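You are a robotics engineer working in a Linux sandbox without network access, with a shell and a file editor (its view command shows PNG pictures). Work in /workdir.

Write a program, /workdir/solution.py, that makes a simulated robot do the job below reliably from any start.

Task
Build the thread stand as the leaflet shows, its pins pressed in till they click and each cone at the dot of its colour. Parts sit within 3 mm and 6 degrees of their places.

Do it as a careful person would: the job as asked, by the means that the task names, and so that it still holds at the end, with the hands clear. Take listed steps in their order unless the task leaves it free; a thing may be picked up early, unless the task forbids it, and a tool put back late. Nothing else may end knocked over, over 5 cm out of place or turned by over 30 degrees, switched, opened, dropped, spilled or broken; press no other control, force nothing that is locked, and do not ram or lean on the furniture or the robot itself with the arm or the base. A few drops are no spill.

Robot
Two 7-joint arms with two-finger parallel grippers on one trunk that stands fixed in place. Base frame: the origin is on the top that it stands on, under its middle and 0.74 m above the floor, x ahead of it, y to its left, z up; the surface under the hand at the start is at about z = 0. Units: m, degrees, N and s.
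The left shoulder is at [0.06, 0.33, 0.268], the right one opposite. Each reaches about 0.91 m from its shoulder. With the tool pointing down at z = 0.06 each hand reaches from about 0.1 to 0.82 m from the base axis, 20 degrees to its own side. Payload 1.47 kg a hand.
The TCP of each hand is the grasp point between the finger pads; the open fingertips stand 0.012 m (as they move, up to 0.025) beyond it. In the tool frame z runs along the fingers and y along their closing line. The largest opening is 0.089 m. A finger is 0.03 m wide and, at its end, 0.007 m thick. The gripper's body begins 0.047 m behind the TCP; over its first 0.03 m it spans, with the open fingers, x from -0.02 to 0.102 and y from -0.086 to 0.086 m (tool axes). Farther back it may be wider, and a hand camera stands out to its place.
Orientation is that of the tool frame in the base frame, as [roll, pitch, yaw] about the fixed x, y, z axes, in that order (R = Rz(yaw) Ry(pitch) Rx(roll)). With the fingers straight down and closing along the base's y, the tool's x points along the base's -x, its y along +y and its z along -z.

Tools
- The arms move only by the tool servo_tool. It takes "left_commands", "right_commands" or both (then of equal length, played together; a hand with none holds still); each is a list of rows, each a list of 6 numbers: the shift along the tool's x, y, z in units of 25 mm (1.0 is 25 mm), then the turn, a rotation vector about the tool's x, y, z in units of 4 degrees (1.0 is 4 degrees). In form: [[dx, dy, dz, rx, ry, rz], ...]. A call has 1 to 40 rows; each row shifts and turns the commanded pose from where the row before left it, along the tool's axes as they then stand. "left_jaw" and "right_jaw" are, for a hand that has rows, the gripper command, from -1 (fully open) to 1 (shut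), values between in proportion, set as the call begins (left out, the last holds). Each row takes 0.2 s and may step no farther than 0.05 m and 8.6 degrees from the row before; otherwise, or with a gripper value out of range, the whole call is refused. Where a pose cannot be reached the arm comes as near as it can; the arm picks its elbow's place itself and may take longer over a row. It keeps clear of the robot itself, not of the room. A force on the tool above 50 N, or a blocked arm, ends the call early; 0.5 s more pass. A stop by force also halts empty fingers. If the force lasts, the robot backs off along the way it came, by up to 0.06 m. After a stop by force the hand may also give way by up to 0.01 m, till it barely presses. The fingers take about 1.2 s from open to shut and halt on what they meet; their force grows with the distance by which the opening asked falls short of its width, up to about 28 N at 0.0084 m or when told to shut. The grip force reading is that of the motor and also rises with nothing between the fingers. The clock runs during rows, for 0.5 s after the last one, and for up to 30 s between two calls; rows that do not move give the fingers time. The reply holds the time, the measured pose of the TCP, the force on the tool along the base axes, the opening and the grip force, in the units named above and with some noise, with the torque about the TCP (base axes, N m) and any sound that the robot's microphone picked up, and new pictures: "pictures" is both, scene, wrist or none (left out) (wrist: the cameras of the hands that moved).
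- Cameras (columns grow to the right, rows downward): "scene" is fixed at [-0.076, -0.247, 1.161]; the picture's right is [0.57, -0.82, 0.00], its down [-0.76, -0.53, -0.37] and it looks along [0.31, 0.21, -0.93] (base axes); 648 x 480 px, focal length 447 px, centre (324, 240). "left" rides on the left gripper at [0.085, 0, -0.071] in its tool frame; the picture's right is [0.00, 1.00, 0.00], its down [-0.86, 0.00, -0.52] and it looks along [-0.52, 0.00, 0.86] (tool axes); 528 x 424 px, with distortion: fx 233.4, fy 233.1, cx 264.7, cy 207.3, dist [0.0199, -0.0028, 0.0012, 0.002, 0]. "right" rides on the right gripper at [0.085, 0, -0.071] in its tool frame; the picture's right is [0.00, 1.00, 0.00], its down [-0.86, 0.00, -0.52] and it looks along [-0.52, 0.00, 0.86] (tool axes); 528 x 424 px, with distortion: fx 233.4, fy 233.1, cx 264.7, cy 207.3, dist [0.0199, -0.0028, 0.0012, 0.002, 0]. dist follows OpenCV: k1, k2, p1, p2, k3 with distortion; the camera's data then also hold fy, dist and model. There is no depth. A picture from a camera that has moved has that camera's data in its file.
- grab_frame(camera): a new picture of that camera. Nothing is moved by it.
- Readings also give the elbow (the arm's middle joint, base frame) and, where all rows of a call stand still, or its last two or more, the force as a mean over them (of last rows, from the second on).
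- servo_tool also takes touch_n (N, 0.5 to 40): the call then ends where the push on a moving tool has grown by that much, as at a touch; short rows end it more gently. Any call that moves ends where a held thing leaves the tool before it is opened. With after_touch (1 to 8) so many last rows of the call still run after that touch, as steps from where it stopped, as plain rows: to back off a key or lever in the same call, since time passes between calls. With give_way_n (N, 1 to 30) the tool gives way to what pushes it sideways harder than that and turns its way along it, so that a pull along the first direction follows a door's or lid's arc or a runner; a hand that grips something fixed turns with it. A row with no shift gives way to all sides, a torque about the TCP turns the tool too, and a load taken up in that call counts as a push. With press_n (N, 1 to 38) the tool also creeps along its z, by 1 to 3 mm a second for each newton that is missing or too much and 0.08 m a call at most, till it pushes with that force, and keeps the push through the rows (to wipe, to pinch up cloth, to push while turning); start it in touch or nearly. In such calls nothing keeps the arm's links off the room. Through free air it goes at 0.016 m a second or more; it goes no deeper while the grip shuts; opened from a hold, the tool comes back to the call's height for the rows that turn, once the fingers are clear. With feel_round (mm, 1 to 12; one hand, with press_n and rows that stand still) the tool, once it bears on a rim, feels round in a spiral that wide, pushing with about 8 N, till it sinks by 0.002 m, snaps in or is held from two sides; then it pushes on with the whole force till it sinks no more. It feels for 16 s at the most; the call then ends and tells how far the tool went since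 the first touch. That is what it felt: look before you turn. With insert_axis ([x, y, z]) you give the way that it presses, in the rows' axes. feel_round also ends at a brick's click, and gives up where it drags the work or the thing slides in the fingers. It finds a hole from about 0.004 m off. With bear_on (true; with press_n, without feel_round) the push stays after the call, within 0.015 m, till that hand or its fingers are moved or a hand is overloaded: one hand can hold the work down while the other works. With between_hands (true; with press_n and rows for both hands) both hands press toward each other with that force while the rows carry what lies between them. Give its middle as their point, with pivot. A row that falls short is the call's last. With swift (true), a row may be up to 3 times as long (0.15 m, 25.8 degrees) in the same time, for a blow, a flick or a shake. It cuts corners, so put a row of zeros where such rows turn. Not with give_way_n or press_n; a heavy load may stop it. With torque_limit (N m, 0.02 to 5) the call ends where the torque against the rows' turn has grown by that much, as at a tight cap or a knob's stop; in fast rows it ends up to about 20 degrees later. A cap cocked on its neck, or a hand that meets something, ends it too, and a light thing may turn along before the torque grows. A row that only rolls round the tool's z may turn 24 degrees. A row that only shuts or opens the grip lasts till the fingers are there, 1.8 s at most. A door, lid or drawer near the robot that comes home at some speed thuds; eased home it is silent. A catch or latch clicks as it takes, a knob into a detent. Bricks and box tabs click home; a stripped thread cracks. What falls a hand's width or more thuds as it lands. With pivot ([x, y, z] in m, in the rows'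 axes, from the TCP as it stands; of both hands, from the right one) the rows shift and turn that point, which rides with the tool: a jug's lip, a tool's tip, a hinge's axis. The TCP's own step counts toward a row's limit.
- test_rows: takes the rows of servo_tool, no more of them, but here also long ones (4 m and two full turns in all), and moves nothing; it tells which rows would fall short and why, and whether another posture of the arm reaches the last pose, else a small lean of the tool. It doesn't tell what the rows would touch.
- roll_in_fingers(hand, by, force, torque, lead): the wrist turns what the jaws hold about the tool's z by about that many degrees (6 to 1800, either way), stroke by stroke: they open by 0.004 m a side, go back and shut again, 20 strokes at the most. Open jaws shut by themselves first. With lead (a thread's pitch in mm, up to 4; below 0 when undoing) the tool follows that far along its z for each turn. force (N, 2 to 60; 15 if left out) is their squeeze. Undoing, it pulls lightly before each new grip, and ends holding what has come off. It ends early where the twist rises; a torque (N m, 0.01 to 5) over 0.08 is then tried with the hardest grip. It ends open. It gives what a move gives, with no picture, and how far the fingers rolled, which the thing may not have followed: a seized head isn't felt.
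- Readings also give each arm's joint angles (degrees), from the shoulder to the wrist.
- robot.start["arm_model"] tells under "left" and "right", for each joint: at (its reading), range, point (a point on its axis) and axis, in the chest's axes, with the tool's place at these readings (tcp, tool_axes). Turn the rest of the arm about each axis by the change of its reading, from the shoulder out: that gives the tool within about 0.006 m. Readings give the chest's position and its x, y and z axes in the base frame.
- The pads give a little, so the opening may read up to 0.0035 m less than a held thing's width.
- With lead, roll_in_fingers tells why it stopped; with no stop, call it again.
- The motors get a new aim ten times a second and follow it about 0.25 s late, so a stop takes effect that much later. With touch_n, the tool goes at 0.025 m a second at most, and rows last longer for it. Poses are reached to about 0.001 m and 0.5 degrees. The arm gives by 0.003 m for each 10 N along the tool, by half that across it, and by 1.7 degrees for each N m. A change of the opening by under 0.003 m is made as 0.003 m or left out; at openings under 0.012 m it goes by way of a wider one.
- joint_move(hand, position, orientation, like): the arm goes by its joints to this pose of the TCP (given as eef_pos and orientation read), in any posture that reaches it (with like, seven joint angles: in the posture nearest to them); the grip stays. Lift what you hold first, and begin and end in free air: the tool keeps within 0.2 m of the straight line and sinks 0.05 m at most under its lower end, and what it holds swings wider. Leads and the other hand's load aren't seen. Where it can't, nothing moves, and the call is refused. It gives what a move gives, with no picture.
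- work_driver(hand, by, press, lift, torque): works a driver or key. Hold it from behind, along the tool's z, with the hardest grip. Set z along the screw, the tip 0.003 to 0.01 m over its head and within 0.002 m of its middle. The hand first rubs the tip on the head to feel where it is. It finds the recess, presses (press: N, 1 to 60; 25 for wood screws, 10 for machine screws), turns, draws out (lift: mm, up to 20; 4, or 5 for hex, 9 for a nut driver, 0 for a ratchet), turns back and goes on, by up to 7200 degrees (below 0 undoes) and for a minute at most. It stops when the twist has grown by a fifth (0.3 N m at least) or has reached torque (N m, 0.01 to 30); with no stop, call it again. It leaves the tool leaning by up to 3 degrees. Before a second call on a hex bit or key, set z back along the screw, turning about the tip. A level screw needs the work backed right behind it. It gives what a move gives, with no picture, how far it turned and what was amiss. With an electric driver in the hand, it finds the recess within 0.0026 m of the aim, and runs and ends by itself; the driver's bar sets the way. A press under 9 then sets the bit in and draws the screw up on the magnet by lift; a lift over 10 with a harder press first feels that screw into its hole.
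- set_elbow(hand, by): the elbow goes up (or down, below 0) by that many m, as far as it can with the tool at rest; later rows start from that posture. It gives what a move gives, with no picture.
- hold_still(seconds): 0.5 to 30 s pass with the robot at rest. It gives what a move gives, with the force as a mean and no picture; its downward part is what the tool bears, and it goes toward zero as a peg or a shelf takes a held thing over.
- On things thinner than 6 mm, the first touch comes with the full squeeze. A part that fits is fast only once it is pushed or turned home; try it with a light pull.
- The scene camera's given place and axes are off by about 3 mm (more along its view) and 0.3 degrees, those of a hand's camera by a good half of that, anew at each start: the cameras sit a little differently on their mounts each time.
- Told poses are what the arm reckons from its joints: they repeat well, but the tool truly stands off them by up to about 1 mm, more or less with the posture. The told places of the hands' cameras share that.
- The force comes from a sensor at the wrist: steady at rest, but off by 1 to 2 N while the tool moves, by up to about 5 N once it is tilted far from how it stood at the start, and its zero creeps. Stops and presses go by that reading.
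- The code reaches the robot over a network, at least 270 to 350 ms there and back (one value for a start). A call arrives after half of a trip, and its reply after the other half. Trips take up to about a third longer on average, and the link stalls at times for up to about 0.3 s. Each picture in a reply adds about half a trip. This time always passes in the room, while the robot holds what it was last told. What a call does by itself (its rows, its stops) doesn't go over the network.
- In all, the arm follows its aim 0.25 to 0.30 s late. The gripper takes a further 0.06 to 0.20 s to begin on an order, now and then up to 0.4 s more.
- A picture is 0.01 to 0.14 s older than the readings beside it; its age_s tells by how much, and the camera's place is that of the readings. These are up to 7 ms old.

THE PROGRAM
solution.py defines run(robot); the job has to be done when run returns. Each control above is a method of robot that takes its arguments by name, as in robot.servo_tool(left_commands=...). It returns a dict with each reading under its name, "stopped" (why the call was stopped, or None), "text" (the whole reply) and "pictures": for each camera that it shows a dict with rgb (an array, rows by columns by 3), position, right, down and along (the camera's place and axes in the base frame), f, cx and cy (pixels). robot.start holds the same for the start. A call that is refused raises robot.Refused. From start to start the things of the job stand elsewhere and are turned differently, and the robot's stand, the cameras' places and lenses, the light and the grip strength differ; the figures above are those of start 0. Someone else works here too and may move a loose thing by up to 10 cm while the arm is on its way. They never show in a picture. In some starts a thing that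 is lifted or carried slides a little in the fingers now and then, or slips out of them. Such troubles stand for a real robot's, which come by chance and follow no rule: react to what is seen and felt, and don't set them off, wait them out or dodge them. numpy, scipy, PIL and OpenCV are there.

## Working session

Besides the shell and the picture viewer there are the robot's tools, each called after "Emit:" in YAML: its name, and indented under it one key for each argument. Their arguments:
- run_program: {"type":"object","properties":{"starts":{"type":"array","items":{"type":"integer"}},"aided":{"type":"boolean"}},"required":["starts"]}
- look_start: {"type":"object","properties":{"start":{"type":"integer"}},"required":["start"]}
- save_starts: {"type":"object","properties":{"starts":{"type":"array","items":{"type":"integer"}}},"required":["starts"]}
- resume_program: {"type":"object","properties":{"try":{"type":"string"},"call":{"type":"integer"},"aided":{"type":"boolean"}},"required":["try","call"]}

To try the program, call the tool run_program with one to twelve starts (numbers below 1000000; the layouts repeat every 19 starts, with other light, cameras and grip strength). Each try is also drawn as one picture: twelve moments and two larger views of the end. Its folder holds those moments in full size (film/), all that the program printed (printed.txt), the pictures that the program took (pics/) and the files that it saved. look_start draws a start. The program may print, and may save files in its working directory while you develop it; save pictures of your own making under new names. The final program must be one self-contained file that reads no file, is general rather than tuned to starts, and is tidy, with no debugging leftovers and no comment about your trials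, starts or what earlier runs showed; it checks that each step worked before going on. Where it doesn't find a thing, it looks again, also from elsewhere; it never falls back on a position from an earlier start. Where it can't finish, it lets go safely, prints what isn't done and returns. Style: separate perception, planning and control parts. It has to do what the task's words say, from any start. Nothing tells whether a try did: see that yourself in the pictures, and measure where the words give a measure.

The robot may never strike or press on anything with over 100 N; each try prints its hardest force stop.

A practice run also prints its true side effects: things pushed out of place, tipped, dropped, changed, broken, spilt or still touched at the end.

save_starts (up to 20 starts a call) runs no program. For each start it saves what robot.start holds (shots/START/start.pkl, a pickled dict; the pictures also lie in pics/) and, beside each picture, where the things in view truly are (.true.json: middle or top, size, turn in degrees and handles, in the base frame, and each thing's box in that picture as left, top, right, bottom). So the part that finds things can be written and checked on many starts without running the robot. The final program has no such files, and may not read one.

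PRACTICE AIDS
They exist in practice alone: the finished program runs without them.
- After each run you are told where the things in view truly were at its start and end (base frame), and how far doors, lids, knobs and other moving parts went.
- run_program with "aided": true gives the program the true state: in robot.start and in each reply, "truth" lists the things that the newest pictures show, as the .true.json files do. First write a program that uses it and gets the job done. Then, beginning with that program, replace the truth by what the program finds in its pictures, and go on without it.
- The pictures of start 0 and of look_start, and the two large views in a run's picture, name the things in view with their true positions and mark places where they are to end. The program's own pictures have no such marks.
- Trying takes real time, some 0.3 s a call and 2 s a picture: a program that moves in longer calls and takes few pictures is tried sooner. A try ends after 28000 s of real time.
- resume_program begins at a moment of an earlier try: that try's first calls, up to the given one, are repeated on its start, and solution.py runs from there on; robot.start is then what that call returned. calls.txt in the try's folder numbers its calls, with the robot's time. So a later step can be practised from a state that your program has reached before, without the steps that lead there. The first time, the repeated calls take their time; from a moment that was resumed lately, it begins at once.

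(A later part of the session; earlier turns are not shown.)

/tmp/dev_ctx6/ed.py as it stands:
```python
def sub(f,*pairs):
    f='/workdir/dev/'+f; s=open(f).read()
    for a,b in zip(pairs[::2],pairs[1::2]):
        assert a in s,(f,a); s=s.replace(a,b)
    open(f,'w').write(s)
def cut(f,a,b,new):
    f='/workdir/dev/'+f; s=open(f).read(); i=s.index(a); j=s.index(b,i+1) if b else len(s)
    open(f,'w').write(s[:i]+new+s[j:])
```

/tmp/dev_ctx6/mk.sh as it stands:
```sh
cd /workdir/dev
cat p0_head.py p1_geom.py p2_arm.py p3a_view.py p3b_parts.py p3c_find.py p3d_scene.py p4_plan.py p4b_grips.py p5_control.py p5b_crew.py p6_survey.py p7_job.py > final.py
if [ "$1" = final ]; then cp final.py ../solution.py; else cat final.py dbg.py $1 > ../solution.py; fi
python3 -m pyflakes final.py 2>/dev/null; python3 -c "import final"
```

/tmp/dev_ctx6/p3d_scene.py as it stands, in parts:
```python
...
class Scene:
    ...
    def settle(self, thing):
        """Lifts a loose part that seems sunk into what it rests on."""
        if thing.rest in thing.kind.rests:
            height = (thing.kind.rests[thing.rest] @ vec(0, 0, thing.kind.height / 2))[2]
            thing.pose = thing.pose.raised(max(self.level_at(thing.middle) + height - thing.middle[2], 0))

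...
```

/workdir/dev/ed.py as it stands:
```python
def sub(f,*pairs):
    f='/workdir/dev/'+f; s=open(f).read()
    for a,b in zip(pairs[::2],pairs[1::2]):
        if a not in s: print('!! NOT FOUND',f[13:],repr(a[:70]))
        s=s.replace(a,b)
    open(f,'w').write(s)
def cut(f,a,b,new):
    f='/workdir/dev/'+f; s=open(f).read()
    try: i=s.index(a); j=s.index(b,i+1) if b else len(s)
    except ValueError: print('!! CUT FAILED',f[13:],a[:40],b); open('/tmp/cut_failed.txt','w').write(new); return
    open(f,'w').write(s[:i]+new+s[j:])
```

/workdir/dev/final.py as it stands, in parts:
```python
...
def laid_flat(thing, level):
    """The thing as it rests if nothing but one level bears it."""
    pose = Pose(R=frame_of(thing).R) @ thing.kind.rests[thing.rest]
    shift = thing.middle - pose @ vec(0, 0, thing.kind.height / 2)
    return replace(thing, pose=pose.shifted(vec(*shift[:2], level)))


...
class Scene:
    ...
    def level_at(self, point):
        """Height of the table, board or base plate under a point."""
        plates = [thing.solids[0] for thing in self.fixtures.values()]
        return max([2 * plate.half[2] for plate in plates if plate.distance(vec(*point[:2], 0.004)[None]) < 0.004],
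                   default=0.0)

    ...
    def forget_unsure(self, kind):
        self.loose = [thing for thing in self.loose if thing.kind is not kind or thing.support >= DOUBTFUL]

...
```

```bash
cd /workdir/dev; cat p6_survey.py p7_job.py
```

```text
# =====================================================================================
# The job: looking around
# =====================================================================================

SEARCH_PATCHES = {PIN_BOARD: ((0.22, 0.05), (0.48, 0.58)), CONE_BOARD: ((0.22, -0.62), (0.48, -0.1)),
                  BASE: ((0.12, -0.32), (0.48, 0.28))}
SCANS = {PIN_BOARD: ((PAD, HOLDER), ((-0.03, 0), (0.05, 0.15), (0.05, -0.05))),
         CONE_BOARD: ((CONE, GUIDE), ((-0.11, -0.1), (-0.11, 0.12), (0.04, 0)))}


class NotFound(Stuck):
    """The whole table has been searched in vain."""


class Survey:
    """Finds out where things are, at the start and whenever one is not where it was."""

    def __init__(self, crew):
        self.crew, self.scene = crew, crew.scene
        self.lost = []
        self.false_leads = []

    def take_stock(self):
        crew, scene = self.crew, self.scene
        wall = (crew.arms[0].spheres() @ vec(0, 1, 0, 1)).max() + 0.012
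        crew.unseen = [block((0.2, -1, 0), (1, 1, 0.22)), block((0.52, -1, 0), (1, 1, 0.29)),
                       block((-2, wall, -1), (2, 2, 2))]
        views = [crew.view(arm) for arm in crew.arms if arm.hand in arm.readings["pictures"]]
        for kind, (low, high) in SEARCH_PATCHES.items():
            self.find_fixture(kind, vec(*low), vec(*high), views)
            scene.furnish()
            crew.unseen = crew.unseen[:1]
        crew.unseen = [block((0.1, -1, 0), (1, 1, 0.12))]
        for arm in crew.arms:
            self.calibrate(arm)
        for board, (kinds, offsets) in SCANS.items():
            middle = scene.fixtures[board].pose.p
            views = crew.views_of(middle, offsets)
            if views:
                scene.adjust_board(views, board)
                scene.furnish()
                for kind in kinds:
                    scene.spot(views, kind, middle - vec(0.07, 0, 0), 0.33)
        for board, (kinds, _) in SCANS.items():
            for kind in kinds:
                self.hunt(kind, scene.fixtures[board].pose.p, lambda: scene.missing(kind) <= 0)
        crew.unseen = []

    def find_fixture(self, kind, low, high, views):
        """Looks for the base or a board in the views so far, then from more places over its patch."""
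        if self.scene.spot_fixture(views, kind, low, high):
            return
        middle = vec(*(low + high) / 2, 0)
        for offset in ((0, 0), (0, -0.12), (0, 0.12), (-0.08, 0), (0.06, -0.06), (0.06, 0.06)):
            for view in self.crew.views_of(middle, [offset], 0.45):
                views.append(view)
                if self.scene.spot_fixture([view], kind, low, high):
                    return
        raise Stuck(f"the {kind.name} is nowhere to be seen")

    def calibrate(self, arm):
        """Learns how the hand's camera sits on its mount by looking at the base from all sides."""
        scene = self.scene
        for _ in range(3):
            yaw, middle = np.degrees(scene.base.yaw), scene.base @ vec(0, -0.03, PLATE_TOP)
            views = [self.crew.look_at(arm, middle, distance, [yaw + side + k for k in (-20, 0, 20)], (lean, 15))
                     for side, lean, distance in ((0, 28, 0.25), (90, 0, 0.27), (180, 28, 0.25), (270, 0, 0.27))]
            views = [view for view in views if view]
            mount, fit = fit_mount(views, DOT_EDGES + BOSS_HOLES, scene.base)
            if len(views) > 1 and fit.support >= 0.72:
                arm.mount = mount
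                scene.move_fixture(BASE, fit.pose)
                tint = scene.read_dots(views)
                if scene.dot_hues:
                    arm.tint = tint
                    return
            self.find_anew(BASE)
        raise Stuck(f"the {arm.hand} camera does not make out the base's dots")

    def note_gone(self, thing):
        """A part is not where it was; if it stood in a slot, its board may have been moved."""
        thing.support = 0.0
        self.lost.append((thing.kind, thing.middle))
        if thing.rest == IN_SLOT:
            self.lost.append((SLOTS[thing.kind][0], thing.middle))

    def note_dropped(self, thing):
        self.scene.note_dropped(thing)
        self.lost.append((thing.kind, thing.middle))

    def find(self, kind, hue, near):
        """The parts of a kind and hue, nearest to a point first. If none is known, the table is searched twice."""
        self.look_for_lost()
        for _ in range(2):
            self.hunt(kind, near, lambda: self.scene.at_hand(kind, hue))
            self.false_leads = []
        things = self.scene.at_hand(kind, hue)
        if not things:
            raise NotFound(f"no {kind.name} is to be seen")
        return sorted(things, key=lambda thing: norm(thing.middle - near))

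    def look_for_lost(self):
        while self.lost:
            kind, point = self.lost.pop()
            if kind in self.scene.fixtures:
                self.find_anew(kind)
            else:
                self.hunt(kind, point, lambda: self.scene.missing(kind) <= 0, 0.3)
                self.scene.forget_unsure(kind)

    def find_anew(self, kind):
        middle = self.scene.fixtures[kind].pose.p
        self.find_fixture(kind, middle[:2] - 0.16, middle[:2] + 0.16, [])
        views = [] if kind is BASE else self.views_across(middle)
        if views:
            self.scene.adjust_board(views, kind)

    def views_across(self, point):
        """Two views of a point from opposite sides."""
        offset = (rot_z(self.crew.random.uniform(0, np.pi)) @ EX)[:2] * 0.07
        return self.crew.views_of(point, (offset, -offset), 0.3)

    def hunt(self, kind, point, found, reach=1.0):
        """Searches the table for parts of a kind, outwards from a point, until found() holds."""
        board, point = self.scene.fixtures[PIN_BOARD].pose.p, point * vec(1, 1, 0)
        grid = [board + vec(x, y, 0) for x in (-0.24, -0.06, 0.12) for y in np.arange(0.16, -1.0, -0.18)]
        spots = [spot for spot in grid if norm(spot - point) < reach]
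        for spot in [point] + sorted(spots, key=lambda spot: norm(spot - point)):
            if found():
                return
            views = self.views_across(spot)
            if views:
                self.scene.spot(views, kind, spot, 0.2)
            if kind in SLOTS and not found():
                hints = [hint for view in views for hint in self.scene.hints(view, kind, spot, 0.2)]
                for hint in sorted(hints, key=lambda hint: -hint.support):
                    if not found() and not any(hint.is_like(lead) for lead in self.false_leads):
                        self.examine(hint)

    def examine(self, hint):
        """Looks from several sides at what may be a lying rod, until it proves to be one or a false lead."""
        heading, views = np.degrees(frame_of(hint).yaw), []
        for side in (65, 245, 115, 295):
            view = self.crew.view_of(hint.middle, 0.26, heading + side + vec(-20, 0, 20), (5, 15))
            views += [view] if view else []
            if view and self.scene.confirm(views, hint):
                return
        self.false_leads.append(hint)


# =====================================================================================
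# The job: taking parts and changing the grip on them
# =====================================================================================

TOUCH = 5  # N


class Handler:
    """Gets a part into a hand, in a grip with which it can be built in."""

    def __init__(self, crew, survey):
        self.crew, self.survey, self.scene = crew, survey, crew.scene

    def fetch(self, step):
        """Returns the arm that holds a part for the step."""
        for _ in range(8):
            arm = next((arm for arm in self.crew.arms if arm.held), None)
            if arm is None:
                self.pick_up(self.survey.find(step.kind, step.hue, self.scene.base @ step.pose().p))
            elif (arm.held.kind, arm.held.hue) != (step.kind, step.hue):
                self.put_down(arm)
            elif arm.grip.is_final:
                return arm
            elif not self.hand_over(arm):
                self.put_down(arm)
        raise Stuck(f"no grip on the {step.kind.name} serves")

    def plan_pick(self, thing):
        """(arm, stroke) of the best way to pick a part up, or None."""
        plans, levels = [], self.scene.levels_under(thing)
        for play, final in itertools.product(PLAYS, (True, False)):
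            strokes = picking_strokes(thing, levels, play, final)
            for arm in self.crew.nearest_first(thing.middle):
                plans += [(arm, stroke) for stroke in [self.crew.plan(arm, strokes, [thing])] if stroke]
                if any(stroke.cost < 4 for _, stroke in plans):
                    break
            if any(stroke.cost < (8 if final else 16) for _, stroke in plans):
                break
        return min(plans, key=lambda plan: plan[1].cost, default=None)

    def pick_up(self, things):
        """Takes the first of the parts that a hand can get at. If there is none, takes what is in the way, or shoves."""
        for thing in itertools.chain(things, self.blockers(things[0])):
            plan = self.plan_pick(thing)
            if plan:
                return self.take(*plan, thing)
        return self.shove(things[0])

    def blockers(self, thing):
        """The loose parts without which a hand could get at a part."""
        neighbours = [other for other in self.scene.loose if other is not thing and other.rest != IN_SLOT
                      and norm(other.middle - thing.middle) < 0.1 + other.kind.half_length + thing.kind.half_length]
        neighbours.sort(key=lambda other: norm(other.middle - thing.middle))
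        for count in range(1, len(neighbours) + 1):
            with self.scene.without(neighbours[:count]):
                is_free = self.plan_pick(thing)
            if is_free:
                yield from reversed(neighbours[:count])
                return

    def shove(self, thing):
        """Pushes a lying part away from what it lies against."""
        crew, scene = self.crew, self.scene
        is_long = thing.rest == "lying" or not thing.kind.is_round and thing.rest in thing.kind.rests
        with scene.without([thing]):
            strokes = [stroke for level in scene.levels_under(thing) if is_long
                       for stroke in shoving_strokes(thing, level, scene.room_at)]
            plans = [(arm, crew.plan(arm, strokes, least=0.0005)) for arm in crew.arms]
        arm, stroke = min(plans, key=lambda plan: plan[1].cost if plan[1] else np.inf)
        if stroke is None:
            raise Stuck(f"neither hand can get at the {thing.kind.name}")
        crew.begin(arm, stroke)
        planned = frame_of(thing)
        self.sight([crew.look(arm, opening=0.0)], thing)
        _, start, *path, _ = [frame_of(thing) @ planned.inv() @ pose for pose in stroke.poses]
        if arm.feel_to(start, TOUCH) < 0.003:
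            self.survey.note_gone(thing)
            all(arm.feel_to(pose, TOUCH) < 0.003 for pose in path)
        crew.rise()

    def sight(self, views, thing):
        """Fits a loose part to close views; raises if it, or anything else in view, is not where it was."""
        for gone in self.scene.check(views[-1], thing):
            self.survey.note_gone(gone)
        seen = self.scene.sight_loose(views, thing, 0.004, self.scene.screens(thing))
        if seen.support >= DOUBTFUL:
            thing.pose = seen.pose
        elif seen.seen >= 0.2 * len(thing.kind.outline):
            self.survey.note_gone(thing)
        if self.survey.lost:
            raise Stuck(f"a {self.survey.lost[0][0].name} is not where it was")

    def take(self, arm, stroke, thing):
        """Runs a picking stroke: closes in on the part by sight, grips it, and lifts it."""
        crew, grip = self.crew, stroke.grip
        thing.pose = stroke.work @ grip.pose.inv()
        crew.begin(arm, stroke, [thing])
        views = [crew.look(arm, opening=grip.opening)]
        self.sight(views, thing)
        at = thing.pose @ grip.pose
        views.append(crew.look(arm, at.shifted(-0.055 * at.axis), step=0.02))
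        self.sight(views, thing)
        stroke = pick_stroke(thing, grip)
        if not crew.can_run(arm, stroke, [thing]):
            raise Stuck(f"the {thing.kind.name} lies otherwise than it seemed from afar")
        _, at, lifted = stroke.poses
        try:
            if arm.feel_to(at, TOUCH, wait=1, pictures="wrist") > 0.003:
                raise Stuck(f"the fingers met something on their way to the {thing.kind.name}")
            seen = refit([crew.view(arm)], thing, 0.002, screens=self.scene.screens(thing))
            if seen.support < 0.25 and seen.seen >= 12 or norm(seen.middle - thing.middle) > 0.005:
                raise Stuck(f"the {thing.kind.name} is not between the fingers")
            self.close_on(arm, thing, grip)
        except Stuck:
            arm.servo(arm.aim, opening=grip.opening, wait=1)
            arm.feel_to(arm.aim.shifted(-0.06 * arm.aim.axis), 20)
            raise
        self.scene.loose.remove(thing)
        arm.move(lifted, step=0.02)

    def close_on(self, arm, thing, grip):
        if not arm.close(thing.kind, grip.hold.width):
            raise Stuck(f"the fingers did not close on the {thing.kind.name}")
        off = (thing.pose @ grip.pose).inv() @ arm.pose.p
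        arm.held, arm.grip = thing, replace(grip, pose=grip.pose @ Pose(off * vec(1, 0, 1)))

    def hand_over(self, giver):
        """Passes the held part to the other hand; False if there is no way to do so."""
        crew, taker = self.crew, self.crew.other(giver)
        plans = []
        for give, take in itertools.islice(meeting_strokes(giver.hand, giver.held.kind, giver.grip), 54):
            give = crew.plan(giver, [replace(give, tool=giver.hull())], least=0.02)
            if give:
                load = replace(giver.held, pose=give.work @ giver.grip.pose.inv())
                beside = arm_spheres(giver.hand, give.postures[1], hand_spheres(giver.opening))
                take = crew.plan(taker, [take], [load], beside)
                plans += [(give, take)] if take else []
            if len(plans) > 5:
                break
        if not plans:
            return False
        give, take = min(plans, key=lambda plan: plan[0].cost + plan[1].cost)
        crew.begin(giver, give)
        crew.begin(taker, take)
        self.take_from(giver, taker, take.grip)
        giver.release()
        giver.move(giver.aim.shifted(-0.08 * giver.aim.axis), step=0.015)
        return True

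    def take_from(self, giver, taker, grip):
        crew = self.crew
        views = [crew.look(giver), crew.look(taker, opening=grip.opening)]
        thing = refit_held(views, giver.load, giver.grip_frame)
        thing = thing if thing.support >= DOUBTFUL else giver.load
        at = thing.pose @ grip.pose
        try:
            taker.move(at.shifted(-0.09 * at.axis))
            if taker.feel_to(at, TOUCH) > 0.003:
                raise Stuck(f"the fingers met something on their way to the {thing.kind.name}")
            self.close_on(taker, thing, grip)
        except Stuck:
            taker.servo(taker.aim, opening=grip.opening, wait=1)
            taker.move(at.shifted(-0.11 * at.axis), step=0.015)
            raise

    def lay_aside(self, arm):
        if arm.held:
            self.put_down(arm)

    def put_down(self, arm):
        """Lays the held part in an open place."""
        crew, kind = self.crew, arm.held.kind
        spots = self.scene.open_spots(kind, SHOULDER[arm.hand] * vec(0, 0.7, 0) + 0.34 * EX)
        stroke = crew.plan(arm, resting_strokes(spots, kind, arm.grip), least=0.001)
        if stroke is None:
            raise Stuck(f"there is no place to put the {kind.name} down")
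        crew.begin(arm, stroke)
        arm.move(stroke.work.raised(0.025), step=0.015)
        arm.feel_to(stroke.work.raised(-0.005), 3, 0.003)
        self.survey.note_dropped(arm.load)
        arm.release()
        for pose in retreat_from(arm.aim):
            arm.move(pose, step=0.015)


# =====================================================================================
# The job: building
# =====================================================================================

ATTEMPTS = 10
HOVERS = (0.04, 0.027, 0.014)  # heights over its place at which a held part is sighted
PIN_PUSHES = (14, 26, 38)  # N, one after the other until the pin clicks
PECKS = [vec(0, 0, 0)] + [rot_z(k * 2.4) @ EX * 0.0011 * np.sqrt(k + 1) for k in range(1, 9)]


class Builder:
    """Carries out the steps one by one, and tries a step anew where it fails."""

    def __init__(self, robot):
        self.scene = Scene()
        self.crew = Crew(robot, self.scene)
        self.survey = Survey(self.crew)
        self.handler = Handler(self.crew, self.survey)

    def carry_out(self, step):
        self.crew.tried = []
        for arm in self.crew.arms:
            arm.heard_click = False
        for attempt in range(ATTEMPTS):
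            try:
                if not self.has_fallen_into_place(step):
                    self.build_in(self.handler.fetch(step), step, attempt > 0)
                print(f"{step}: done")
                return
            except NotFound:
                raise
            except Stuck as trouble:
                print(f"{step}: {trouble}")
                self.recover(trouble)
        raise Stuck(f"{ATTEMPTS} attempts at the {step} have failed")

    def recover(self, trouble):
        for _ in range(3):
            try:
                if isinstance(trouble, Slipped):
                    self.survey.note_dropped(trouble.arm.load)
                    trouble.arm.release()
                return self.crew.rise()
            except Stuck as further:
                trouble = further

    def has_fallen_into_place(self, step):
        """Whether a part that was lost over its place is in it; a pin has to have clicked."""
        scene, thing = self.scene, Thing(step.kind, step.pose(), hue=step.hue)
        middle = thing.placed(scene.base).middle
        elsewhere = [(kind, point) for kind, point in self.survey.lost
                     if kind is not step.kind or norm((point - middle)[:2]) > 0.05]
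        if len(elsewhere) == len(self.survey.lost):
            return False
        scene.built.append(thing)
        try:
            if step.kind is PIN:
                arrived = any(arm.heard_click for arm in self.crew.arms)
            else:
                views = self.survey.views_across(middle)
                arrived = bool(views) and scene.sight_built(views, thing).support >= 0.42
        finally:
            scene.built.remove(thing)
        if arrived:
            scene.built.append(thing)
            scene.forget_unsure(step.kind)
            self.survey.lost = elsewhere
        return arrived

    def sight_base(self, views, screens):
        """The base's pose as close views show it; raises if it has to be found anew."""
        seen = self.scene.sight_base(views, screens)
        if seen.seen < 30:
            return self.scene.base
        if seen.support < DOUBTFUL:
            self.survey.lost.append((BASE, self.scene.base.p))
            raise Stuck("the base is not where it was")
        self.scene.move_fixture(BASE, seen.pose)
        return seen.pose

    def gauge(self, arm, step):
        """Feels how far a held rod has slid in the fingers, by setting it lightly on the plate beside its place."""
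        stroke = self.crew.plan(arm, [stroke for y in (-0.026, 0.026) for stroke in
                                      building_strokes(self.scene.base @ Pose((0, y, 0)), step, arm.grip)])
        if stroke:
            self.crew.begin(arm, stroke)
            arm.feel_to(stroke.work.raised(-0.012), TOUCH, 0.003)
            arm.correct_grip(arm.load.pose.raised(PLATE_TOP - arm.load.pose.p[2]))
            self.crew.rise()

    def build_in(self, arm, step, is_wary):
        crew, scene = self.crew, self.scene
        self.survey.look_for_lost()
        if is_wary and step.kind in SLOTS:
            self.gauge(arm, step)
        near = scene.at_station(step.x)
        stroke = crew.plan(arm, building_strokes(scene.base, step, arm.grip), near)
        if stroke is None:
            self.handler.put_down(arm)
            raise Stuck(f"the {arm.hand} hand cannot get to the place")
        seat = scene.base.inv() @ stroke.work @ arm.grip.pose.inv()
        crew.begin(arm, stroke, near)
        base = self.sight_base([crew.look(arm)], arm.load.solids)
        arm.move((base @ seat @ arm.grip.pose).raised(step.depth + HOVERS[0]), step=0.015, touch_n=TOUCH)
        watcher = None
        if is_wary or step.is_tight:
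            watcher = crew.post_watcher(arm, base @ vec(step.x, 0, step.mouth), stroke, scene.covers(*near))
        at, offset = self.align(arm, watcher, step, seat)
        if step.kind is PIN:
            self.press_in(arm, step, at)
        else:
            self.slip_on(arm, step, at, offset)
        thing = replace(arm.held, pose=seat.raised(-step.drop), rest="standing")
        arm.release()
        self.verify(thing, [crew.look(arm, pose, step=0.015) for pose in retreat_from(arm.aim)])

    def align(self, arm, watcher, step, seat):
        """Sights the held part against changing backgrounds as it comes down, and brings it over its place.

        Returns the tool's pose with the part at its seat, and how far the mast's top stands aside of that."""
        crew, scene = self.crew, self.scene
        sightings = []
        for hover in HOVERS:
            target = (scene.base @ seat @ arm.grip.pose).raised(step.depth + hover)
            views = [crew.look(arm, target, step=0.01, touch_n=TOUCH)]
            base = self.sight_base(views, arm.load.solids)
            if watcher:
                view = crew.look(watcher)
                views += [view] if scene.anchor(view, base, arm.load.solids) else []
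            sightings += [(view, arm.pose) for view in views]
        seen = refit_held([view.moved(arm.pose @ then.inv()) for view, then in sightings], arm.load, arm.grip_frame)
        if seen.support >= 0.45:
            arm.correct_grip(seen.pose)
        if not arm.grip.is_final:
            raise Stuck("it has slid too far in the fingers")
        offset = vec(0, 0, 0)
        if step.kind is GUIDE:
            offset = scene.sight_top([view for view, _ in sightings], scene.at_station(0)[0], base)
        at = base @ seat @ arm.grip.pose
        arm.move(at.raised(step.depth + HOVERS[-1]).shifted(offset), step=0.01)
        return at, offset

    def slip_on(self, arm, step, at, offset):
        """Lowers the held part into its place, trying places close by where it does not drop in."""
        for peck in PECKS:
            mouth = at.raised(step.depth).shifted(offset + peck)
            arm.move(mouth.raised(0.007))
            if arm.feel_to(mouth.raised(-0.008), TOUCH, 0.002) < 0.002:
                break
            arm.move(arm.aim.raised(0.006))
        else:
            raise Stuck("it does not go in")
        below = at.shifted(peck / 2).raised(-0.002)
        if arm.feel_to(below, TOUCH) > 0.005 and arm.feel_to(below, 12) > 0.009:
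            raise Stuck("it does not go all the way down")

    def press_in(self, arm, step, at):
        """Feels the pin into its hole and pushes until it clicks, if need be with the palm."""
        arm.heard_click = False
        arm.move(at.raised(step.depth + 0.004))
        left = arm.feel_to(at.raised(-0.002), TOUCH, 0.003) - 0.002
        if not arm.heard_click and not 0 < left < step.depth + 0.003:
            raise Stuck("the pin has missed its hole")
        if left > step.depth - 0.0055 and not arm.feel_round(4, 10):
            raise Stuck("the pin does not go in")
        lowest = at.raised(0.061 - at.p[2] if arm.grip.lean < 10 else -0.012)
        for force in PIN_PUSHES:
            if not arm.heard_click and norm((arm.pose.p - at.p)[:2]) < 0.005:
                arm.feel_to(arm.aim.raised(lowest.p[2] - arm.aim.p[2]), force, 0.003)
        if not arm.heard_click:
            raise Stuck("the pin does not click")

    def verify(self, thing, views):
        """Notes a part as built in, unless the views show its place empty."""
        seen = self.scene.sight_built(views, thing)
        if thing.kind is not PIN and seen.seen >= 30 and seen.support < 0.22:
            self.survey.lost.append((thing.kind, thing.placed(self.scene.base).middle))
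            raise Stuck("it has not stayed in its place")
        self.scene.built.append(thing)

    def stand_back(self):
        """Lays down whatever is still held and takes both hands away from the work."""
        for arm in self.crew.arms:
            for action in (self.handler.lay_aside, self.crew.withdraw):
                try:
                    action(arm)
                except Stuck as trouble:
                    print(f"standing back: {trouble}")
                    self.recover(trouble)


def run(robot):
    builder = Builder(robot)
    steps = None
    try:
        builder.survey.take_stock()
        steps = building_steps(builder.scene.dot_hues)
        while steps:
            builder.carry_out(steps[0])
            steps.pop(0)
        print("The thread stand is built.")
    except Stuck as trouble:
        print(f"Giving up: {trouble}. Not done: {', '.join(map(str, steps)) if steps else 'all steps'}.")
    builder.stand_back()
```

```bash
cd /workdir/dev; cat p5_control.py p5b_crew.py
```

```text
# =====================================================================================
# Control: one arm with its hand and camera
# =====================================================================================


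class Slipped(Stuck):
    """The held part has left the fingers."""

    def __init__(self, arm):
        super().__init__(f"the {arm.held.kind.name} has slipped out of the {arm.hand} hand")
        self.arm = arm


def rows_between(a, b, step):
    """Rows for servo_tool that carry the tool straight from one pose to another."""
    count = max(1, int(np.ceil(max(norm(b.p - a.p) / step, a.turn_to(b) / 7))))
    poses = [a.toward(b, i / count) for i in range(count + 1)]
    moves = [before.inv() @ after for before, after in zip(poses, poses[1:])]
    return [[*(move.p / 0.025).tolist(), *(np.degrees(rotvec_of(move.R)) / 4).tolist()] for move in moves]


class Arm:
    """Moves one arm. `readings` is the robot's latest reply, shared by both arms."""

    def __init__(self, robot, hand, readings):
        self.robot, self.hand, self.readings = robot, hand, readings
        self.aim = self.pose
        self.mount, self.tint = Pose(), 1.0
        self.held = self.grip = None
        self.heard_click = False

    @property
    def pose(self):
        turn = Rotation.from_euler("xyz", self.readings[f"{self.hand}_orientation"], degrees=True)
        return Pose(self.readings[f"{self.hand}_eef_pos"], turn.as_matrix())

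    @property
    def q(self):
        return joints_from(self.hand, self.readings[f"{self.hand}_joint angles"])

    @property
    def opening(self):
        return self.readings[f"{self.hand}_opening"]

    def grips(self, width):
        """Whether the fingers press on something of about that width."""
        return self.opening > 0.45 * width and self.readings[f"{self.hand}_grip_force"] > 0.8

    @property
    def load(self):
        """The held part, in the base frame."""
        return self.held and replace(self.held, pose=self.pose @ self.grip.pose.inv())

    @property
    def grip_frame(self):
        """The tool's axes at the place where the part is held."""
        return Pose(self.load.pose @ vec(*self.grip.hold.point), self.pose.R)

    def correct_grip(self, seen):
        """Takes note that the held part has been seen or felt in another pose."""
        hold = replace(self.grip.hold, point=tuple(seen.inv() @ self.grip_frame.p))
        self.grip = replace(self.grip, hold=hold, pose=seen.inv() @ self.pose)

    def hull(self, loaded=True):
        spheres = hand_spheres(self.opening)
        if self.held and loaded:
            return np.vstack([spheres, moved_spheres(self.grip.pose.inv(), self.held.kind.hull)])
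        return spheres

    def spheres(self, loaded=True):
        return arm_spheres(self.hand, self.q, self.hull(loaded))

    def _take(self, reply):
        self.readings.update(reply)
        self.heard_click |= any(line.startswith("heard") and ("snap" in line or "click" in line)
                                for line in reply["text"].splitlines())
        if reply["stopped"] or norm(self.pose.p - self.aim.p) > 0.004:
            self.aim = self.pose
        if self.held and not self.grips(self.grip.hold.width):
            raise Slipped(self)
        return reply

    def servo(self, target, step=0.03, opening=None, wait=0, **options):
        """Runs the tool straight to a pose and returns the reply."""
        rows = rows_between(self.aim, target, max(step, norm(target.p - self.aim.p) / 36)) + [[0.0] * 6] * wait
        options[f"{self.hand}_commands"] = rows
        if opening is not None:
            options[f"{self.hand}_jaw"] = float(np.clip(1 - 2 * opening / FULL_OPENING, -1, 1))
        reply = self.robot.servo_tool(**options)
        self.aim = target
        return self._take(reply)

    def move(self, target, step=0.03, **options):
        """A straight move through free air, which has to arrive."""
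        stopped = self.servo(target, step, **options)["stopped"]
        if stopped or norm(self.pose.p - target.p) > 0.006:
            raise Stuck(f"the {self.hand} hand did not get where it should ({stopped or 'out of reach'})")

    def feel_to(self, target, force, step=0.005, **options):
        """Moves until the hand meets something; returns how much of the way is left."""
        way = unit(target.p - self.aim.p)
        self.servo(target, step, touch_n=force, **options)
        return float((target.p - self.pose.p) @ way)

    def feel_round(self, reach, force):
        """Feels for a hole below the held part and pushes the part into it; tells whether it was found."""
        down = (self.pose.R.T @ -EZ).tolist()
        stopped = self.servo(self.aim, wait=2, press_n=force, feel_round=reach, insert_axis=down)["stopped"]
        self.aim = self.pose
        return self.heard_click or "sank" in (stopped or "")

    def close(self, kind, width):
        """Shuts the fingers on a part, but only lightly on felt; tells whether they hold it."""
        for _ in range(2):
            if not self.servo(self.aim, opening=width - 0.006 if kind is PAD else 0.0, wait=2)["stopped"]:
                break
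        return self.grips(width) and 0.75 * width - 0.002 < self.opening < width + 0.008

    def release(self):
        opening = self.grip.opening
        self.held = self.grip = None
        self.servo(self.aim, opening=opening, wait=1)

    def swing_to(self, q):
        """Goes by the joints to a posture, in smaller steps where the robot refuses a large one.

        False if the arm ends in another posture."""
        target = tool_pose(self.hand, q)
        try:
            reply = self.robot.joint_move(
                hand=self.hand, position=target.p.tolist(), like=joints_as_read(self.hand, q).tolist(),
                orientation=Rotation.from_matrix(target.R).as_euler("xyz", degrees=True).tolist())
        except self.robot.Refused:
            if np.abs(self.q - q).max() > 0.15:
                return self.swing_to((self.q + q) / 2) and self.swing_to(q)
            self.move(target)
        else:
            self.aim = target
            if self._take(reply)["stopped"]:
                raise Stuck(f"the {self.hand} arm was stopped ({reply['stopped']})")
        return np.abs(self.q - q).max() < 0.35


# =====================================================================================
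# Control: both arms in the scene
# =====================================================================================

ALL_HEADINGS = range(0, 360, 30)
NO_SPHERES = np.zeros((0, 4))
ELBOW_ROOM = 0.04  # between the two arms
LOW_AIR = block((0.12, -1, -1), (1, 1, 0.055))  # where a part may lie that has not been found yet


class Crew:
    """Takes the arms to where they are needed, clear of the scene and of each other."""

    def __init__(self, robot, scene):
        readings = dict(robot.start)
        self.arms = [Arm(robot, hand, readings) for hand in HANDS]
        self.scene = scene
        self.unseen = []
        self.tried = []
        self.random = np.random.default_rng(0)

    def other(self, arm):
        return self.arms[arm is self.arms[0]]

    def nearest_first(self, point):
        return sorted(self.arms, key=lambda arm: norm(point[:2] - SHOULDER[arm.hand][:2]))

    def space(self, arm, spheres, near=(), avoided=()):
        """The room for an arm beside some spheres. Its hand may pass close by the things `near`."""
        scene, shoulder = self.scene, drum(0.085, 0, 0.34, SHOULDER[self.other(arm).hand][:2])
        solids = scene.solids(*near) + scene.furniture + self.unseen + UNKNOWN_ROOM + HEAD_POST + COLUMNS + [shoulder]
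        close = scene.supports() + [solid for thing in near for solid in scene.in_place(thing).solids]
        return Space(arm.hand, solids + list(avoided), close, spheres)

    def plan(self, arm, strokes, near=(), beside=NO_SPHERES, least=0.002):
        """The best of the strokes, or None. Those like one that has just been tried count as worse."""
        def wariness(pose):
            return 1.5 * sum(hand == arm.hand and norm(pose.p - before.p) < 0.03 and pose.turn_to(before) < 35
                             for hand, before in self.tried)

        strokes = [replace(stroke, cost=stroke.cost + wariness(stroke.work)) for stroke in strokes]
        return best_stroke(self.space(arm, beside, near), strokes, arm.q, least)

    def travel(self, arm, posture):
        for attempt in range(5):
            if postures_alike(arm.hand, arm.q, posture):
                return
            space = self.space(arm, self.other(arm).spheres(), avoided=[LOW_AIR])
            path = PathFinder(space, arm.hull(), arm.q, posture, self.random).find(attempt < 2)
            if path and all(arm.swing_to(q) for a, b in zip(path, path[1:])
                            for q in split_for_joint_move(arm.hand, a, b)):
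                return
            if not path and attempt:
                break
        raise Stuck(f"the {arm.hand} arm finds no way")

    def begin(self, arm, stroke, near=()):
        """Takes the arm to the beginning of a stroke, and makes sure that it can run it from there."""
        self.tried.append((arm.hand, stroke.work))
        self.make_room(arm, stroke)
        self.travel(arm, stroke.postures[0])
        space = self.space(arm, self.other(arm).spheres(), near)
        if np.isinf(run_along(space, stroke.poses, stroke.tool, arm.q[None], caution=0.0)[0][0]):
            raise Stuck(f"the {arm.hand} arm has come to a posture that does not serve")

    def make_room(self, arm, stroke):
        """Takes the other arm, if it is free, out of this one's way to a stroke, or else at least off the stroke."""
        other = self.other(arm)
        for count in () if other.held else (6, 1):
            postures = [*np.linspace(stroke.postures[0], arm.q, count, endpoint=False), stroke.postures[1]]
            zone = np.vstack([arm_spheres(arm.hand, q, arm.hull())[::2] for q in postures])
            if gap_between(other.spheres(), zone) > ELBOW_ROOM:
                return
            if self.park(other, stroke.work.p, zone + vec(0, 0, 0, ELBOW_ROOM)):
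                return

    def park(self, arm, busy, zone=NO_SPHERES):
        beside = np.vstack([zone, self.other(arm).spheres()])
        stroke = self.plan(arm, parking_strokes(arm.hand, arm.hull(), busy), beside=beside, least=0.02)
        return stroke is not None and self.manages(arm, stroke)

    def withdraw(self, arm):
        """Parks an arm away from the base, once it is known where things stand."""
        if BASE in self.scene.fixtures:
            self.park(arm, self.scene.base.p)

    def manages(self, arm, stroke):
        """Takes a free arm to the beginning of a stroke if there is a way."""
        try:
            self.travel(arm, stroke.postures[0])
        except Stuck:
            self.tried.append((arm.hand, stroke.work))
            return False
        return True

    def can_run(self, arm, stroke, near):
        """Whether the hand alone is clear of everything all along a stroke."""
        return self.space(arm, NO_SPHERES, near).tool_gap(samples_along(stroke.poses), stroke.tool) > -0.001

    def rise(self):
        """Lifts any hand that is down among the things straight up, until it is clear of them."""
        for arm in self.arms:
            hull = moved_spheres(arm.pose, arm.hull())
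            lowest = (hull @ vec(0, 0, 1, -1)).min()
            for lift in np.arange(0, 0.25, 0.02):
                room = self.scene.room_at(hull[:, :3] + lift * EZ) - hull[:, 3]
                if lowest + lift > CEILING - 0.02 and room.min() > 0.01:
                    break
            if lift:
                arm.feel_to(arm.aim.raised(lift), 20)

    # ---- looking

    def view(self, arm):
        """The hand camera's latest picture."""
        spheres = np.vstack([each.spheres(loaded=False) for each in self.arms])
        return View(arm.readings["pictures"][arm.hand], spheres, arm.mount, arm.tint)

    def look(self, arm, target=None, **options):
        """Comes to rest, at `target` if given, and takes a picture."""
        arm.move(target or arm.aim, wait=1, pictures="wrist", **options)
        return self.view(arm)

    def look_at(self, arm, point, distance, headings=ALL_HEADINGS, leans=(28, 10)):
        """A view of a point from above by a free hand, or None if it cannot get to one."""
        strokes = [stroke for k, lean in enumerate(leans) for stroke in
                   viewing_strokes(point, distance, headings, lean, hand_spheres(FULL_OPENING), 1.5 * k)]
        other = self.other(arm)
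        stroke = self.plan(arm, strokes, beside=other.spheres() if other.held else NO_SPHERES, least=0.012)
        if stroke is None:
            return None
        self.make_room(arm, stroke)
        return self.look(arm, opening=FULL_OPENING) if self.manages(arm, stroke) else None

    def view_of(self, point, distance, headings, leans):
        """A view of a point by the nearer free hand or else by the other; None if neither gets to one."""
        arms = (arm for arm in self.nearest_first(point) if not arm.held)
        return next(filter(None, (self.look_at(arm, point, distance, headings, leans) for arm in arms)), None)

    def views_of(self, point, offsets, distance=0.34):
        """Views of places around a point, by the nearer free hand or else by the other."""
        for arm in self.nearest_first(point):
            views = [] if arm.held else [self.look_at(arm, point + vec(*offset, 0), distance) for offset in offsets]
            if any(views):
                return [view for view in views if view]
        return []

    def post_watcher(self, arm, point, stroke, screens):
        """Sets the other hand to watch a point at which this one runs a stroke; None if it cannot."""
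        watcher, hull = self.other(arm), arm.spheres(loaded=False)
        busy = np.vstack([arm.spheres()] + [arm_spheres(arm.hand, q, stroke.tool) for q in stroke.postures]
                         + [moved_spheres(pose, stroke.tool) for pose in stroke.poses])
        targets = point + np.outer([0, 0.015, 0.03], EZ)

        def is_hidden(eye):
            return hidden_by(screens, eye, targets).any() or behind_spheres(hull, eye, targets).any()

        strokes = watching_strokes(point, arm.pose @ CAMERA_AT, is_hidden, watcher.hull())
        for _ in range(2):
            post = self.plan(watcher, strokes, beside=busy + vec(0, 0, 0, 0.012), least=0.015)
            if post and self.manages(watcher, post):
                return watcher
        return None
```

```bash
cd /workdir/dev; cat fake.py; cat all.sh; cat stress.py; cat trace.py; cat dbg.py
```

```text
"""kinematic stand-in with oracle perception, to exercise planning offline"""
import sys,json,pickle,time,glob; sys.path.insert(0,'/workdir/dev')
import final
from final import *
np.set_printoptions(suppress=True,linewidth=170,precision=2)
class Fake:
    class Refused(Exception): pass
    def __init__(s,start):
        s.start=dict(start); s.q={h:joints_from(h,start[h+'_joint angles']) for h in HANDS}; s.w={h:0.0888 for h in HANDS}; s.f={h:0 for h in HANDS}
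        s.aim={h:tool_pose(h,s.q[h]) for h in HANDS}; s.calls=0; s.moves=0; s.start.update(s.reply())
    def reply(s):
        r={'text':'','stopped':None,'pictures':{}}; s.calls+=1
        for h in HANDS:
            p=tool_pose(h,s.q[h]); r[h+'_eef_pos']=p.p; r[h+'_orientation']=Rotation.from_matrix(p.R).as_euler('xyz',degrees=True)
            r[h+'_joint angles']=joints_as_read(h,s.q[h]); r[h+'_opening']=s.w[h]; r[h+'_grip_force']=s.f[h]
        return r
    def joint_move(s,hand,position,like,orientation):
        s.q[hand]=joints_from(hand,like); s.aim[hand]=tool_pose(hand,s.q[hand]); s.moves+=1; return s.reply()
    def servo_tool(s,**k):
        for h in HANDS:
            for row in k.get(h+'_commands',()):
                s.aim[h]=s.aim[h]@Pose(np.array(row[:3])*.025,rot_of(np.radians(np.array(row[3:])*4)))
                s.q[h]=np.clip(follow(h,s.q[h][None],s.aim[h])[0][0],JOINT_LOW,JOINT_HIGH)
            if h+'_jaw' in k: s.w[h]=(1-k[h+'_jaw'])/2*FULL_OPENING; s.f[h]=0
        return s.reply()
def _close(a,kind,w): a.robot.w[a.hand]=w; a.robot.f[a.hand]=20; a.readings.update(a.robot.reply()); return True
Arm.close=_close
def _press(b,arm,step,at): arm.move(at)
Builder.press_in=_press
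class V:
    def __init__(s,p): s.pose=p
    def moved(s,m): return s
Crew.view=lambda c,a: V(a.pose)
final.refit=lambda v,t,*a,**k: replace(t,support=.9,seen=100)
final.refit_widely=lambda v,t,*a,**k: replace(t,support=.9,seen=100)
final.fit_outline=lambda v,o,p,*a,**k: Fit(p,100,.9)
Scene.check=lambda *a: []
Scene.spot=lambda *a: None
KN={'felt pad':PAD,'cone holder':HOLDER,'overlocking cone':CONE,'thread guide':GUIDE}
HUE={'blue':220,'green':120,'red':0,'yellow':55}
def world(n):
    T={}
    for c in('scene','left','right'):
        for x in json.load(open(f'/workdir/shots/{n}/pics/000_{c}.true.json'))['things']: T[(x['name'],tuple(x['centre']))]=x
    T=list(T.values()); b=Builder(Fake(pickle.load(open(f'/workdir/shots/{n}/start.pkl','rb')))); sc=b.scene
    g=lambda name:[x for x in T if x['name'].endswith(name)]
    x=g('stand base')[0]; sc.move_fixture(BASE,Pose(vec(*x['centre'][:2],0),rot_z(np.radians(x['yaw'])))@Pose((0,.006,0)))
    m=vec(*g('guide mast')[0]['centre'][:2],0)-vec(.125,.02,0)
    sc.move_fixture(CONE_BOARD,Pose(m)); sc.move_fixture(PIN_BOARD,Pose(m+vec(0,.67,0))); sc.furnish(); sc.dot_hues=list(HUE.values())
    for name,kind in KN.items():
        for x in g(name):
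            rest='standing' if x['tilt']<30 else 'lying' if x['tilt']<130 else 'upside down'
            z=x['foot_top_z'][0] if rest!='lying' else sc.level_at(vec(*x['centre']))
            sc.loose.append(Thing(kind,Pose(vec(*x['centre'][:2],z),rot_z(np.radians(x['yaw'])))@kind.rests[rest],rest,.9,100,HUE.get(x['name'].split()[0])))
    if not sc.at_hand(CONE,220): sc.loose.append(Thing(CONE,Pose((.104,-.479,0)),'standing',.9,100,220))
    if not sc.at_hand(CONE,0): sc.loose.append(Thing(CONE,Pose((.16,-.25,0),rot_z(1.))@CONE.rests['lying'],'lying',.9,100,0))
    for x in (-.12,-.032):
        for y in (-.055,.055):
            p=sc.fixtures[PIN_BOARD].pose@vec(x,y,.009)
            if len(sc.at_hand(PAD))<4 and all(norm(t.pose.p-p)>.05 for t in sc.loose): sc.loose.append(Thing(PAD,Pose(p),'standing',.9,100))
    return b
def build(b,steps=None,quiet=True):
    import io,contextlib
    out=io.StringIO(); t=time.process_time(); ok=True
    with contextlib.redirect_stdout(out):
        for st in steps or building_steps(b.scene.dot_hues):
            try: b.carry_out(st)
            except Stuck as e: print('GIVE UP',e); ok=False; break
    L=[l for l in out.getvalue().splitlines() if not l.endswith(': done')]
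    return ok,L,time.process_time()-t
def spy(owner,name,show):
    f=getattr(owner,name)
    def g(*a,**k):
        r=f(*a,**k); m=show(r,*a)
        if m: print(name,m)
        return r
    setattr(owner,name,g)
spy(Crew,'post_watcher',lambda r,c,a,*x: not r and f'NONE {a.held.kind.name}')
spy(Handler,'hand_over',lambda r,*a: str(r))
_rel=Arm.release
def _release(a): a.last=a.load; _rel(a)
Arm.release=_release
def _laid(r,h,a):
    t=a.last; k=t.kind; up=t.pose.R[2]
    def m(n):
        w=k.rests[n].R[2]
        return up[2]*w[2]+(norm(up[:2])*norm(w[:2]) if k.is_round else np.abs(up[:2])@np.abs(w[:2]))
    t.rest=max(k.rests,key=m)
    if m(t.rest)<.97: t.pose=Pose(vec(*t.middle[:2],h.scene.level_at(t.middle)),rot_z(np.arctan2(-t.pose.axis[1],-t.pose.axis[0])))@k.rests[t.rest]
    h.scene.settle(t); h.scene.loose.append(t); h.survey.lost.pop(); return k.name+' '+t.rest
spy(Handler,'put_down',_laid)
if __name__=='__main__':
    for n in sys.argv[1:]:
        b=world(int(n)); ok,L,t=build(b); r=b.crew.arms[0].robot
        print(n,ok,f'cpu {t:.0f} calls {r.calls} jm {r.moves}',' | '.join(L)[:400],flush=True)
(python3 fake.py 0 1 2 3 4 5 6 7 8 9 > /tmp/a.txt 2>&1 &  python3 fake.py 10 11 12 13 14 15 16 17 18 > /tmp/b.txt 2>&1; wait); cat /tmp/a.txt /tmp/b.txt | sed 's/has come to a posture that does not serve/BADPOSTURE/g; s/post_watcher/pw/g; s/neither hand can get at/NOHAND/g' | cut -c1-220
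from fake import *
import sys
seed=int(sys.argv[1]); N=int(sys.argv[2]); only=sys.argv[3:] 
def case(k):
    rng=np.random.default_rng(k); n=int(rng.integers(19)); b=world(n); sc=b.scene
    steps=building_steps(sc.dot_hues); i=int(rng.choice(len(steps),p=np.array([3]*4+[1]*4+[1.5]*4+[1.5]*4+[6,6])/40))
    for st in steps[:i+1]:
        t=sc.at_hand(st.kind,st.hue)[0]; sc.loose.remove(t)
        if st is not steps[i]: sc.built.append(replace(t,pose=st.pose(),rest='standing'))
    st=steps[i]; src=t.middle
    sc.loose=[u for u in sc.loose if u.kind is not st.kind]
    for _ in range(500):
        rest=rng.choice(list(st.kind.rests)); p=src+rng.uniform()*(sc.base.p-src)+rng.normal(size=3)*.05; p[2]=0
        if p[0]<.1: continue
        p[2]=sc.level_at(p); th=Thing(st.kind,Pose(p,rot_z(rng.uniform(0,7)))@st.kind.rests[rest],rest,.9,100,st.hue)
        core=th.pose@st.kind.hull[:,:3]
        if min((s.distance(core)-.85*st.kind.hull[:,3]).min() for s in sc.solids()+sc.furniture+COLUMNS+HEAD_POST+[s for s in sc.supports()[1:] if s.pose.p[2]+s.half[2]>p[2]+.001])>0: break
    sc.loose.append(th); return b,st,th,n
if __name__=='__main__':
  for k in (map(int,only) if only else range(seed,seed+N)):
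    b,st,th,n=case(k); d=f'{k} L{n} {st} {th.rest} {th.middle}'; ok,L,t=build(b,[st])
    L=[l.split(': ',1)[-1] for l in L]; L=[l for j,l in enumerate(L) if l not in L[:j]]
    print('OK ' if ok else 'BAD',d,f'{t:.0f}s',' | '.join(L)[:200],flush=True)
np.set_printoptions(suppress=True,linewidth=160,precision=1)
def _wrap(owner,name,show):
    f=getattr(owner,name) if not isinstance(owner,dict) else owner[name]
    def g(*a,**k):
        r=f(*a,**k)
        try:
            m=show(r,*a,**k)
            if m: print('   .',_now(),name,m)
        except Exception as e: print('   . show',name,repr(e))
        return r
    if isinstance(owner,dict): owner[name]=g
    else: setattr(owner,name,g)
_R=[None]
_init=_Rec.__init__
def _i(s,r): _init(s,r); _R[0]=s
_Rec.__init__=_i
def _now(): return f'#{len(_R[0].log)-1}'
def _true(name,p,r=0.04):
    T=[e[2] for e in _R[0].log if isinstance(e[2],dict)][-1].get('truth') or []; T=T.get('things',T) if isinstance(T,dict) else T
    T=[t for t in T if t['name'].endswith(name) and norm(p-t['centre'])<r]
    return min(T,key=lambda t:norm(p-t['centre'])) if T else None
def _tt(t):
    T=_true(t.kind.name,t.middle); return f" TRUE{(T['centre']-t.middle)*1e3} t{T['tilt']}" if T else ''
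def _t(t): return f'{t.kind.name}/{t.rest[:2]} {t.middle*1e3} s{t.support:.2f}/{t.seen}'
_wrap(globals(),'fit_mount',lambda r,v,*a: f'{len(v)} views {r[0].p*1e3} {rotvec_of(r[0].R)*1e3} s{r[1].support:.2f} base {r[1].pose.p*1e3}')
_wrap(Scene,'spot',lambda r,s,v,kind,*a: '; '.join(_t(t) for t in s.loose if t.kind is kind))
_wrap(Scene,'spot_fixture',lambda r,s,v,kind,*a: f'{kind.name} {r and s.fixtures[kind].pose.p*1e3}')
_wrap(Scene,'sight_base',lambda r,s,*a: f'{(s.base.inv()@r.pose.p)*1e3} s{r.support:.2f}/{r.seen}')
_wrap(Scene,'sight_top',lambda r,s,*a: f'{r*1e3}')
_wrap(Scene,'sight_built',lambda r,s,v,t: f'{t.kind.name} {len(v)}v d{(r.middle-t.middle)*1e3} tilt {angle_between(r.pose.axis,EZ):.1f} s{r.support:.2f}/{r.seen}'+_tt(t.placed(s.base)))
_wrap(Arm,'feel_to',lambda r,a,t,f,*x,**k: f'{f}N left {r*1e3:.1f} z {a.pose.p[2]:.4f} F{a.readings[a.hand+"_force"]} w{a.opening}'+' click'*a.heard_click)
_wrap(Arm,'feel_round',lambda r,a,*x: ' | '.join(l[:70] for l in a.readings['text'].splitlines() if 'since' in l or l.startswith(('stopped','heard'))))
_wrap(Handler,'close_on',lambda r,b,a,t,g: f'{a.hand} w{a.opening} g{a.readings[a.hand+"_grip_force"]} lean {g.lean:.0f} hold {np.array(g.hold.point)*1e3} play {g.play}')
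_wrap(Handler,'hand_over',lambda r,b,a: f'{a.hand} {r}')
_wrap(Handler,'put_down',lambda r,b,a: f'{b.survey.lost[-1][1]*1e3}')
_wrap(Crew,'post_watcher',lambda r,c,a,p,*x: f'{(r.pose@CAMERA_AT-p)*1e3 if r else None}')
_wrap(Crew,'begin',lambda r,c,a,s,*x: f'{a.hand} cost {s.cost:.1f} q{np.degrees(a.q).round()}')
def _held(r,v,t,fr,*a):
    d=fr.inv()@r.pose@t.pose.inv()@fr
    return f'{t.kind.name} d{d.p*1e3} r{np.degrees(rotvec_of(d.R))} foot{(r.pose.p-t.pose.p)*1e3} s{r.support:.2f}/{r.seen}'+_tt(r)
_wrap(globals(),'refit_held',_held)
_refit=refit
def refit(views,thing,*a,**k):
    import sys
    r=_refit(views,thing,*a,**k); n=sys._getframe(1).f_code.co_name
    if n in ('take',): print('   .',_now(),n,_t(r),'d',(r.middle-thing.middle)*1e3)
    return r
_sl=Scene.sight_loose
def _sl2(s,v,t,*a):
    import sys
    r=_sl(s,v,t,*a)
    if sys._getframe(1).f_code.co_name=='sight': print('   .',_now(),'sight',_t(r),'d',(r.middle-t.middle)*1e3,f'up{r.pose.axis[2]:.2f}'+_tt(r))
    return r
Scene.sight_loose=_sl2
_wrap(Scene,'confirm',lambda r,s,v,h: len(v)>1 and f'{len(v)}v hint {_t(h)} -> '+(_t(s.loose[-1] if s.loose[-1].rest in h.kind.rests else max([t for t in s.loose if t.kind is h.kind and t.rest in h.kind.rests],key=lambda t:t.support)) if r else 'no'))
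_wrap(Builder,'gauge',lambda r,b,a,s: f'hold {np.array(a.grip.hold.point)*1e3}')
_wrap(Handler,'shove',lambda r,b,t: _t(t))
_wrap(Scene,'adjust_board',lambda r,s,v,k: f'{k.name} {s.fixtures[k].pose.p*1e3}')
_wrap(Builder,'has_fallen_into_place',lambda r,*a: r and 'yes')

# ---------------- dev wrapper ----------------
import pickle as _pk, time as _tm, traceback as _tb
_run=run
class _Rec:
    def __init__(s,r): s._r=r; s.Refused=r.Refused; s.start=r.start; s.log=[('start',{},s._strip(r.start))]; s.t=0
    def _strip(s,r):
        r=dict(r); r['pictures']={k:{a:b for a,b in v.items() if a!='rgb'} for k,v in (r.get('pictures') or {}).items()}; return r
    def __getattr__(s,n):
        def f(**k):
            try: r=getattr(s._r,n)(**k)
            except s.Refused as e:
                s.log.append((n,k,str(e))); print('   REFUSED',n,e); raise
            s.log.append((n,k,s._strip(r))); return r
        return f
def run(robot):
    import io,contextlib
    r=_Rec(robot); t=_tm.process_time(); out=io.StringIO()
    with contextlib.redirect_stdout(out):
        try: _run(r)
        except Exception: print(_tb.format_exc())
    _pk.dump(r.log,open('log.pkl','wb')); open('trace.txt','w').write(out.getvalue())
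    L=[l for l in out.getvalue().splitlines() if not l.startswith('   ') and not l.endswith(': done')]
    print('\n'.join(l[:110] for l in L[-4:]),'cpu',round(_tm.process_time()-t))
```

```bash
cd /workdir/dev; python3 - <<'E'
from ed import *
sub('fake.py',"h.scene.settle(t); h.scene.loose.append(t); h.survey.lost.pop()","t=laid_flat(t,h.scene.level_at(t.middle)); h.scene.forget_unsure(k); h.scene.loose.append(t); h.survey.lost.pop()",
"Scene.spot=lambda *a: None","Scene.spot=lambda *a: None\nScene.hints=lambda *a: []\nBuilder.gauge=lambda *a: None")
E
sh mk.sh trace.py; (timeout 300 python3 fake.py 2 5 > /tmp/a.txt 2>&1 & timeout 300 python3 fake.py 0 15 > /tmp/b.txt 2>&1; wait); cat /tmp/a.txt /tmp/b.txt | cut -c1-250
```

```text
2 True cpu 38 calls 444 jm 120 hand_over True
5 True cpu 25 calls 403 jm 79 hand_over True
0 True cpu 37 calls 428 jm 104 hand_over True
15 True cpu 27 calls 413 jm 89 hand_over True
```

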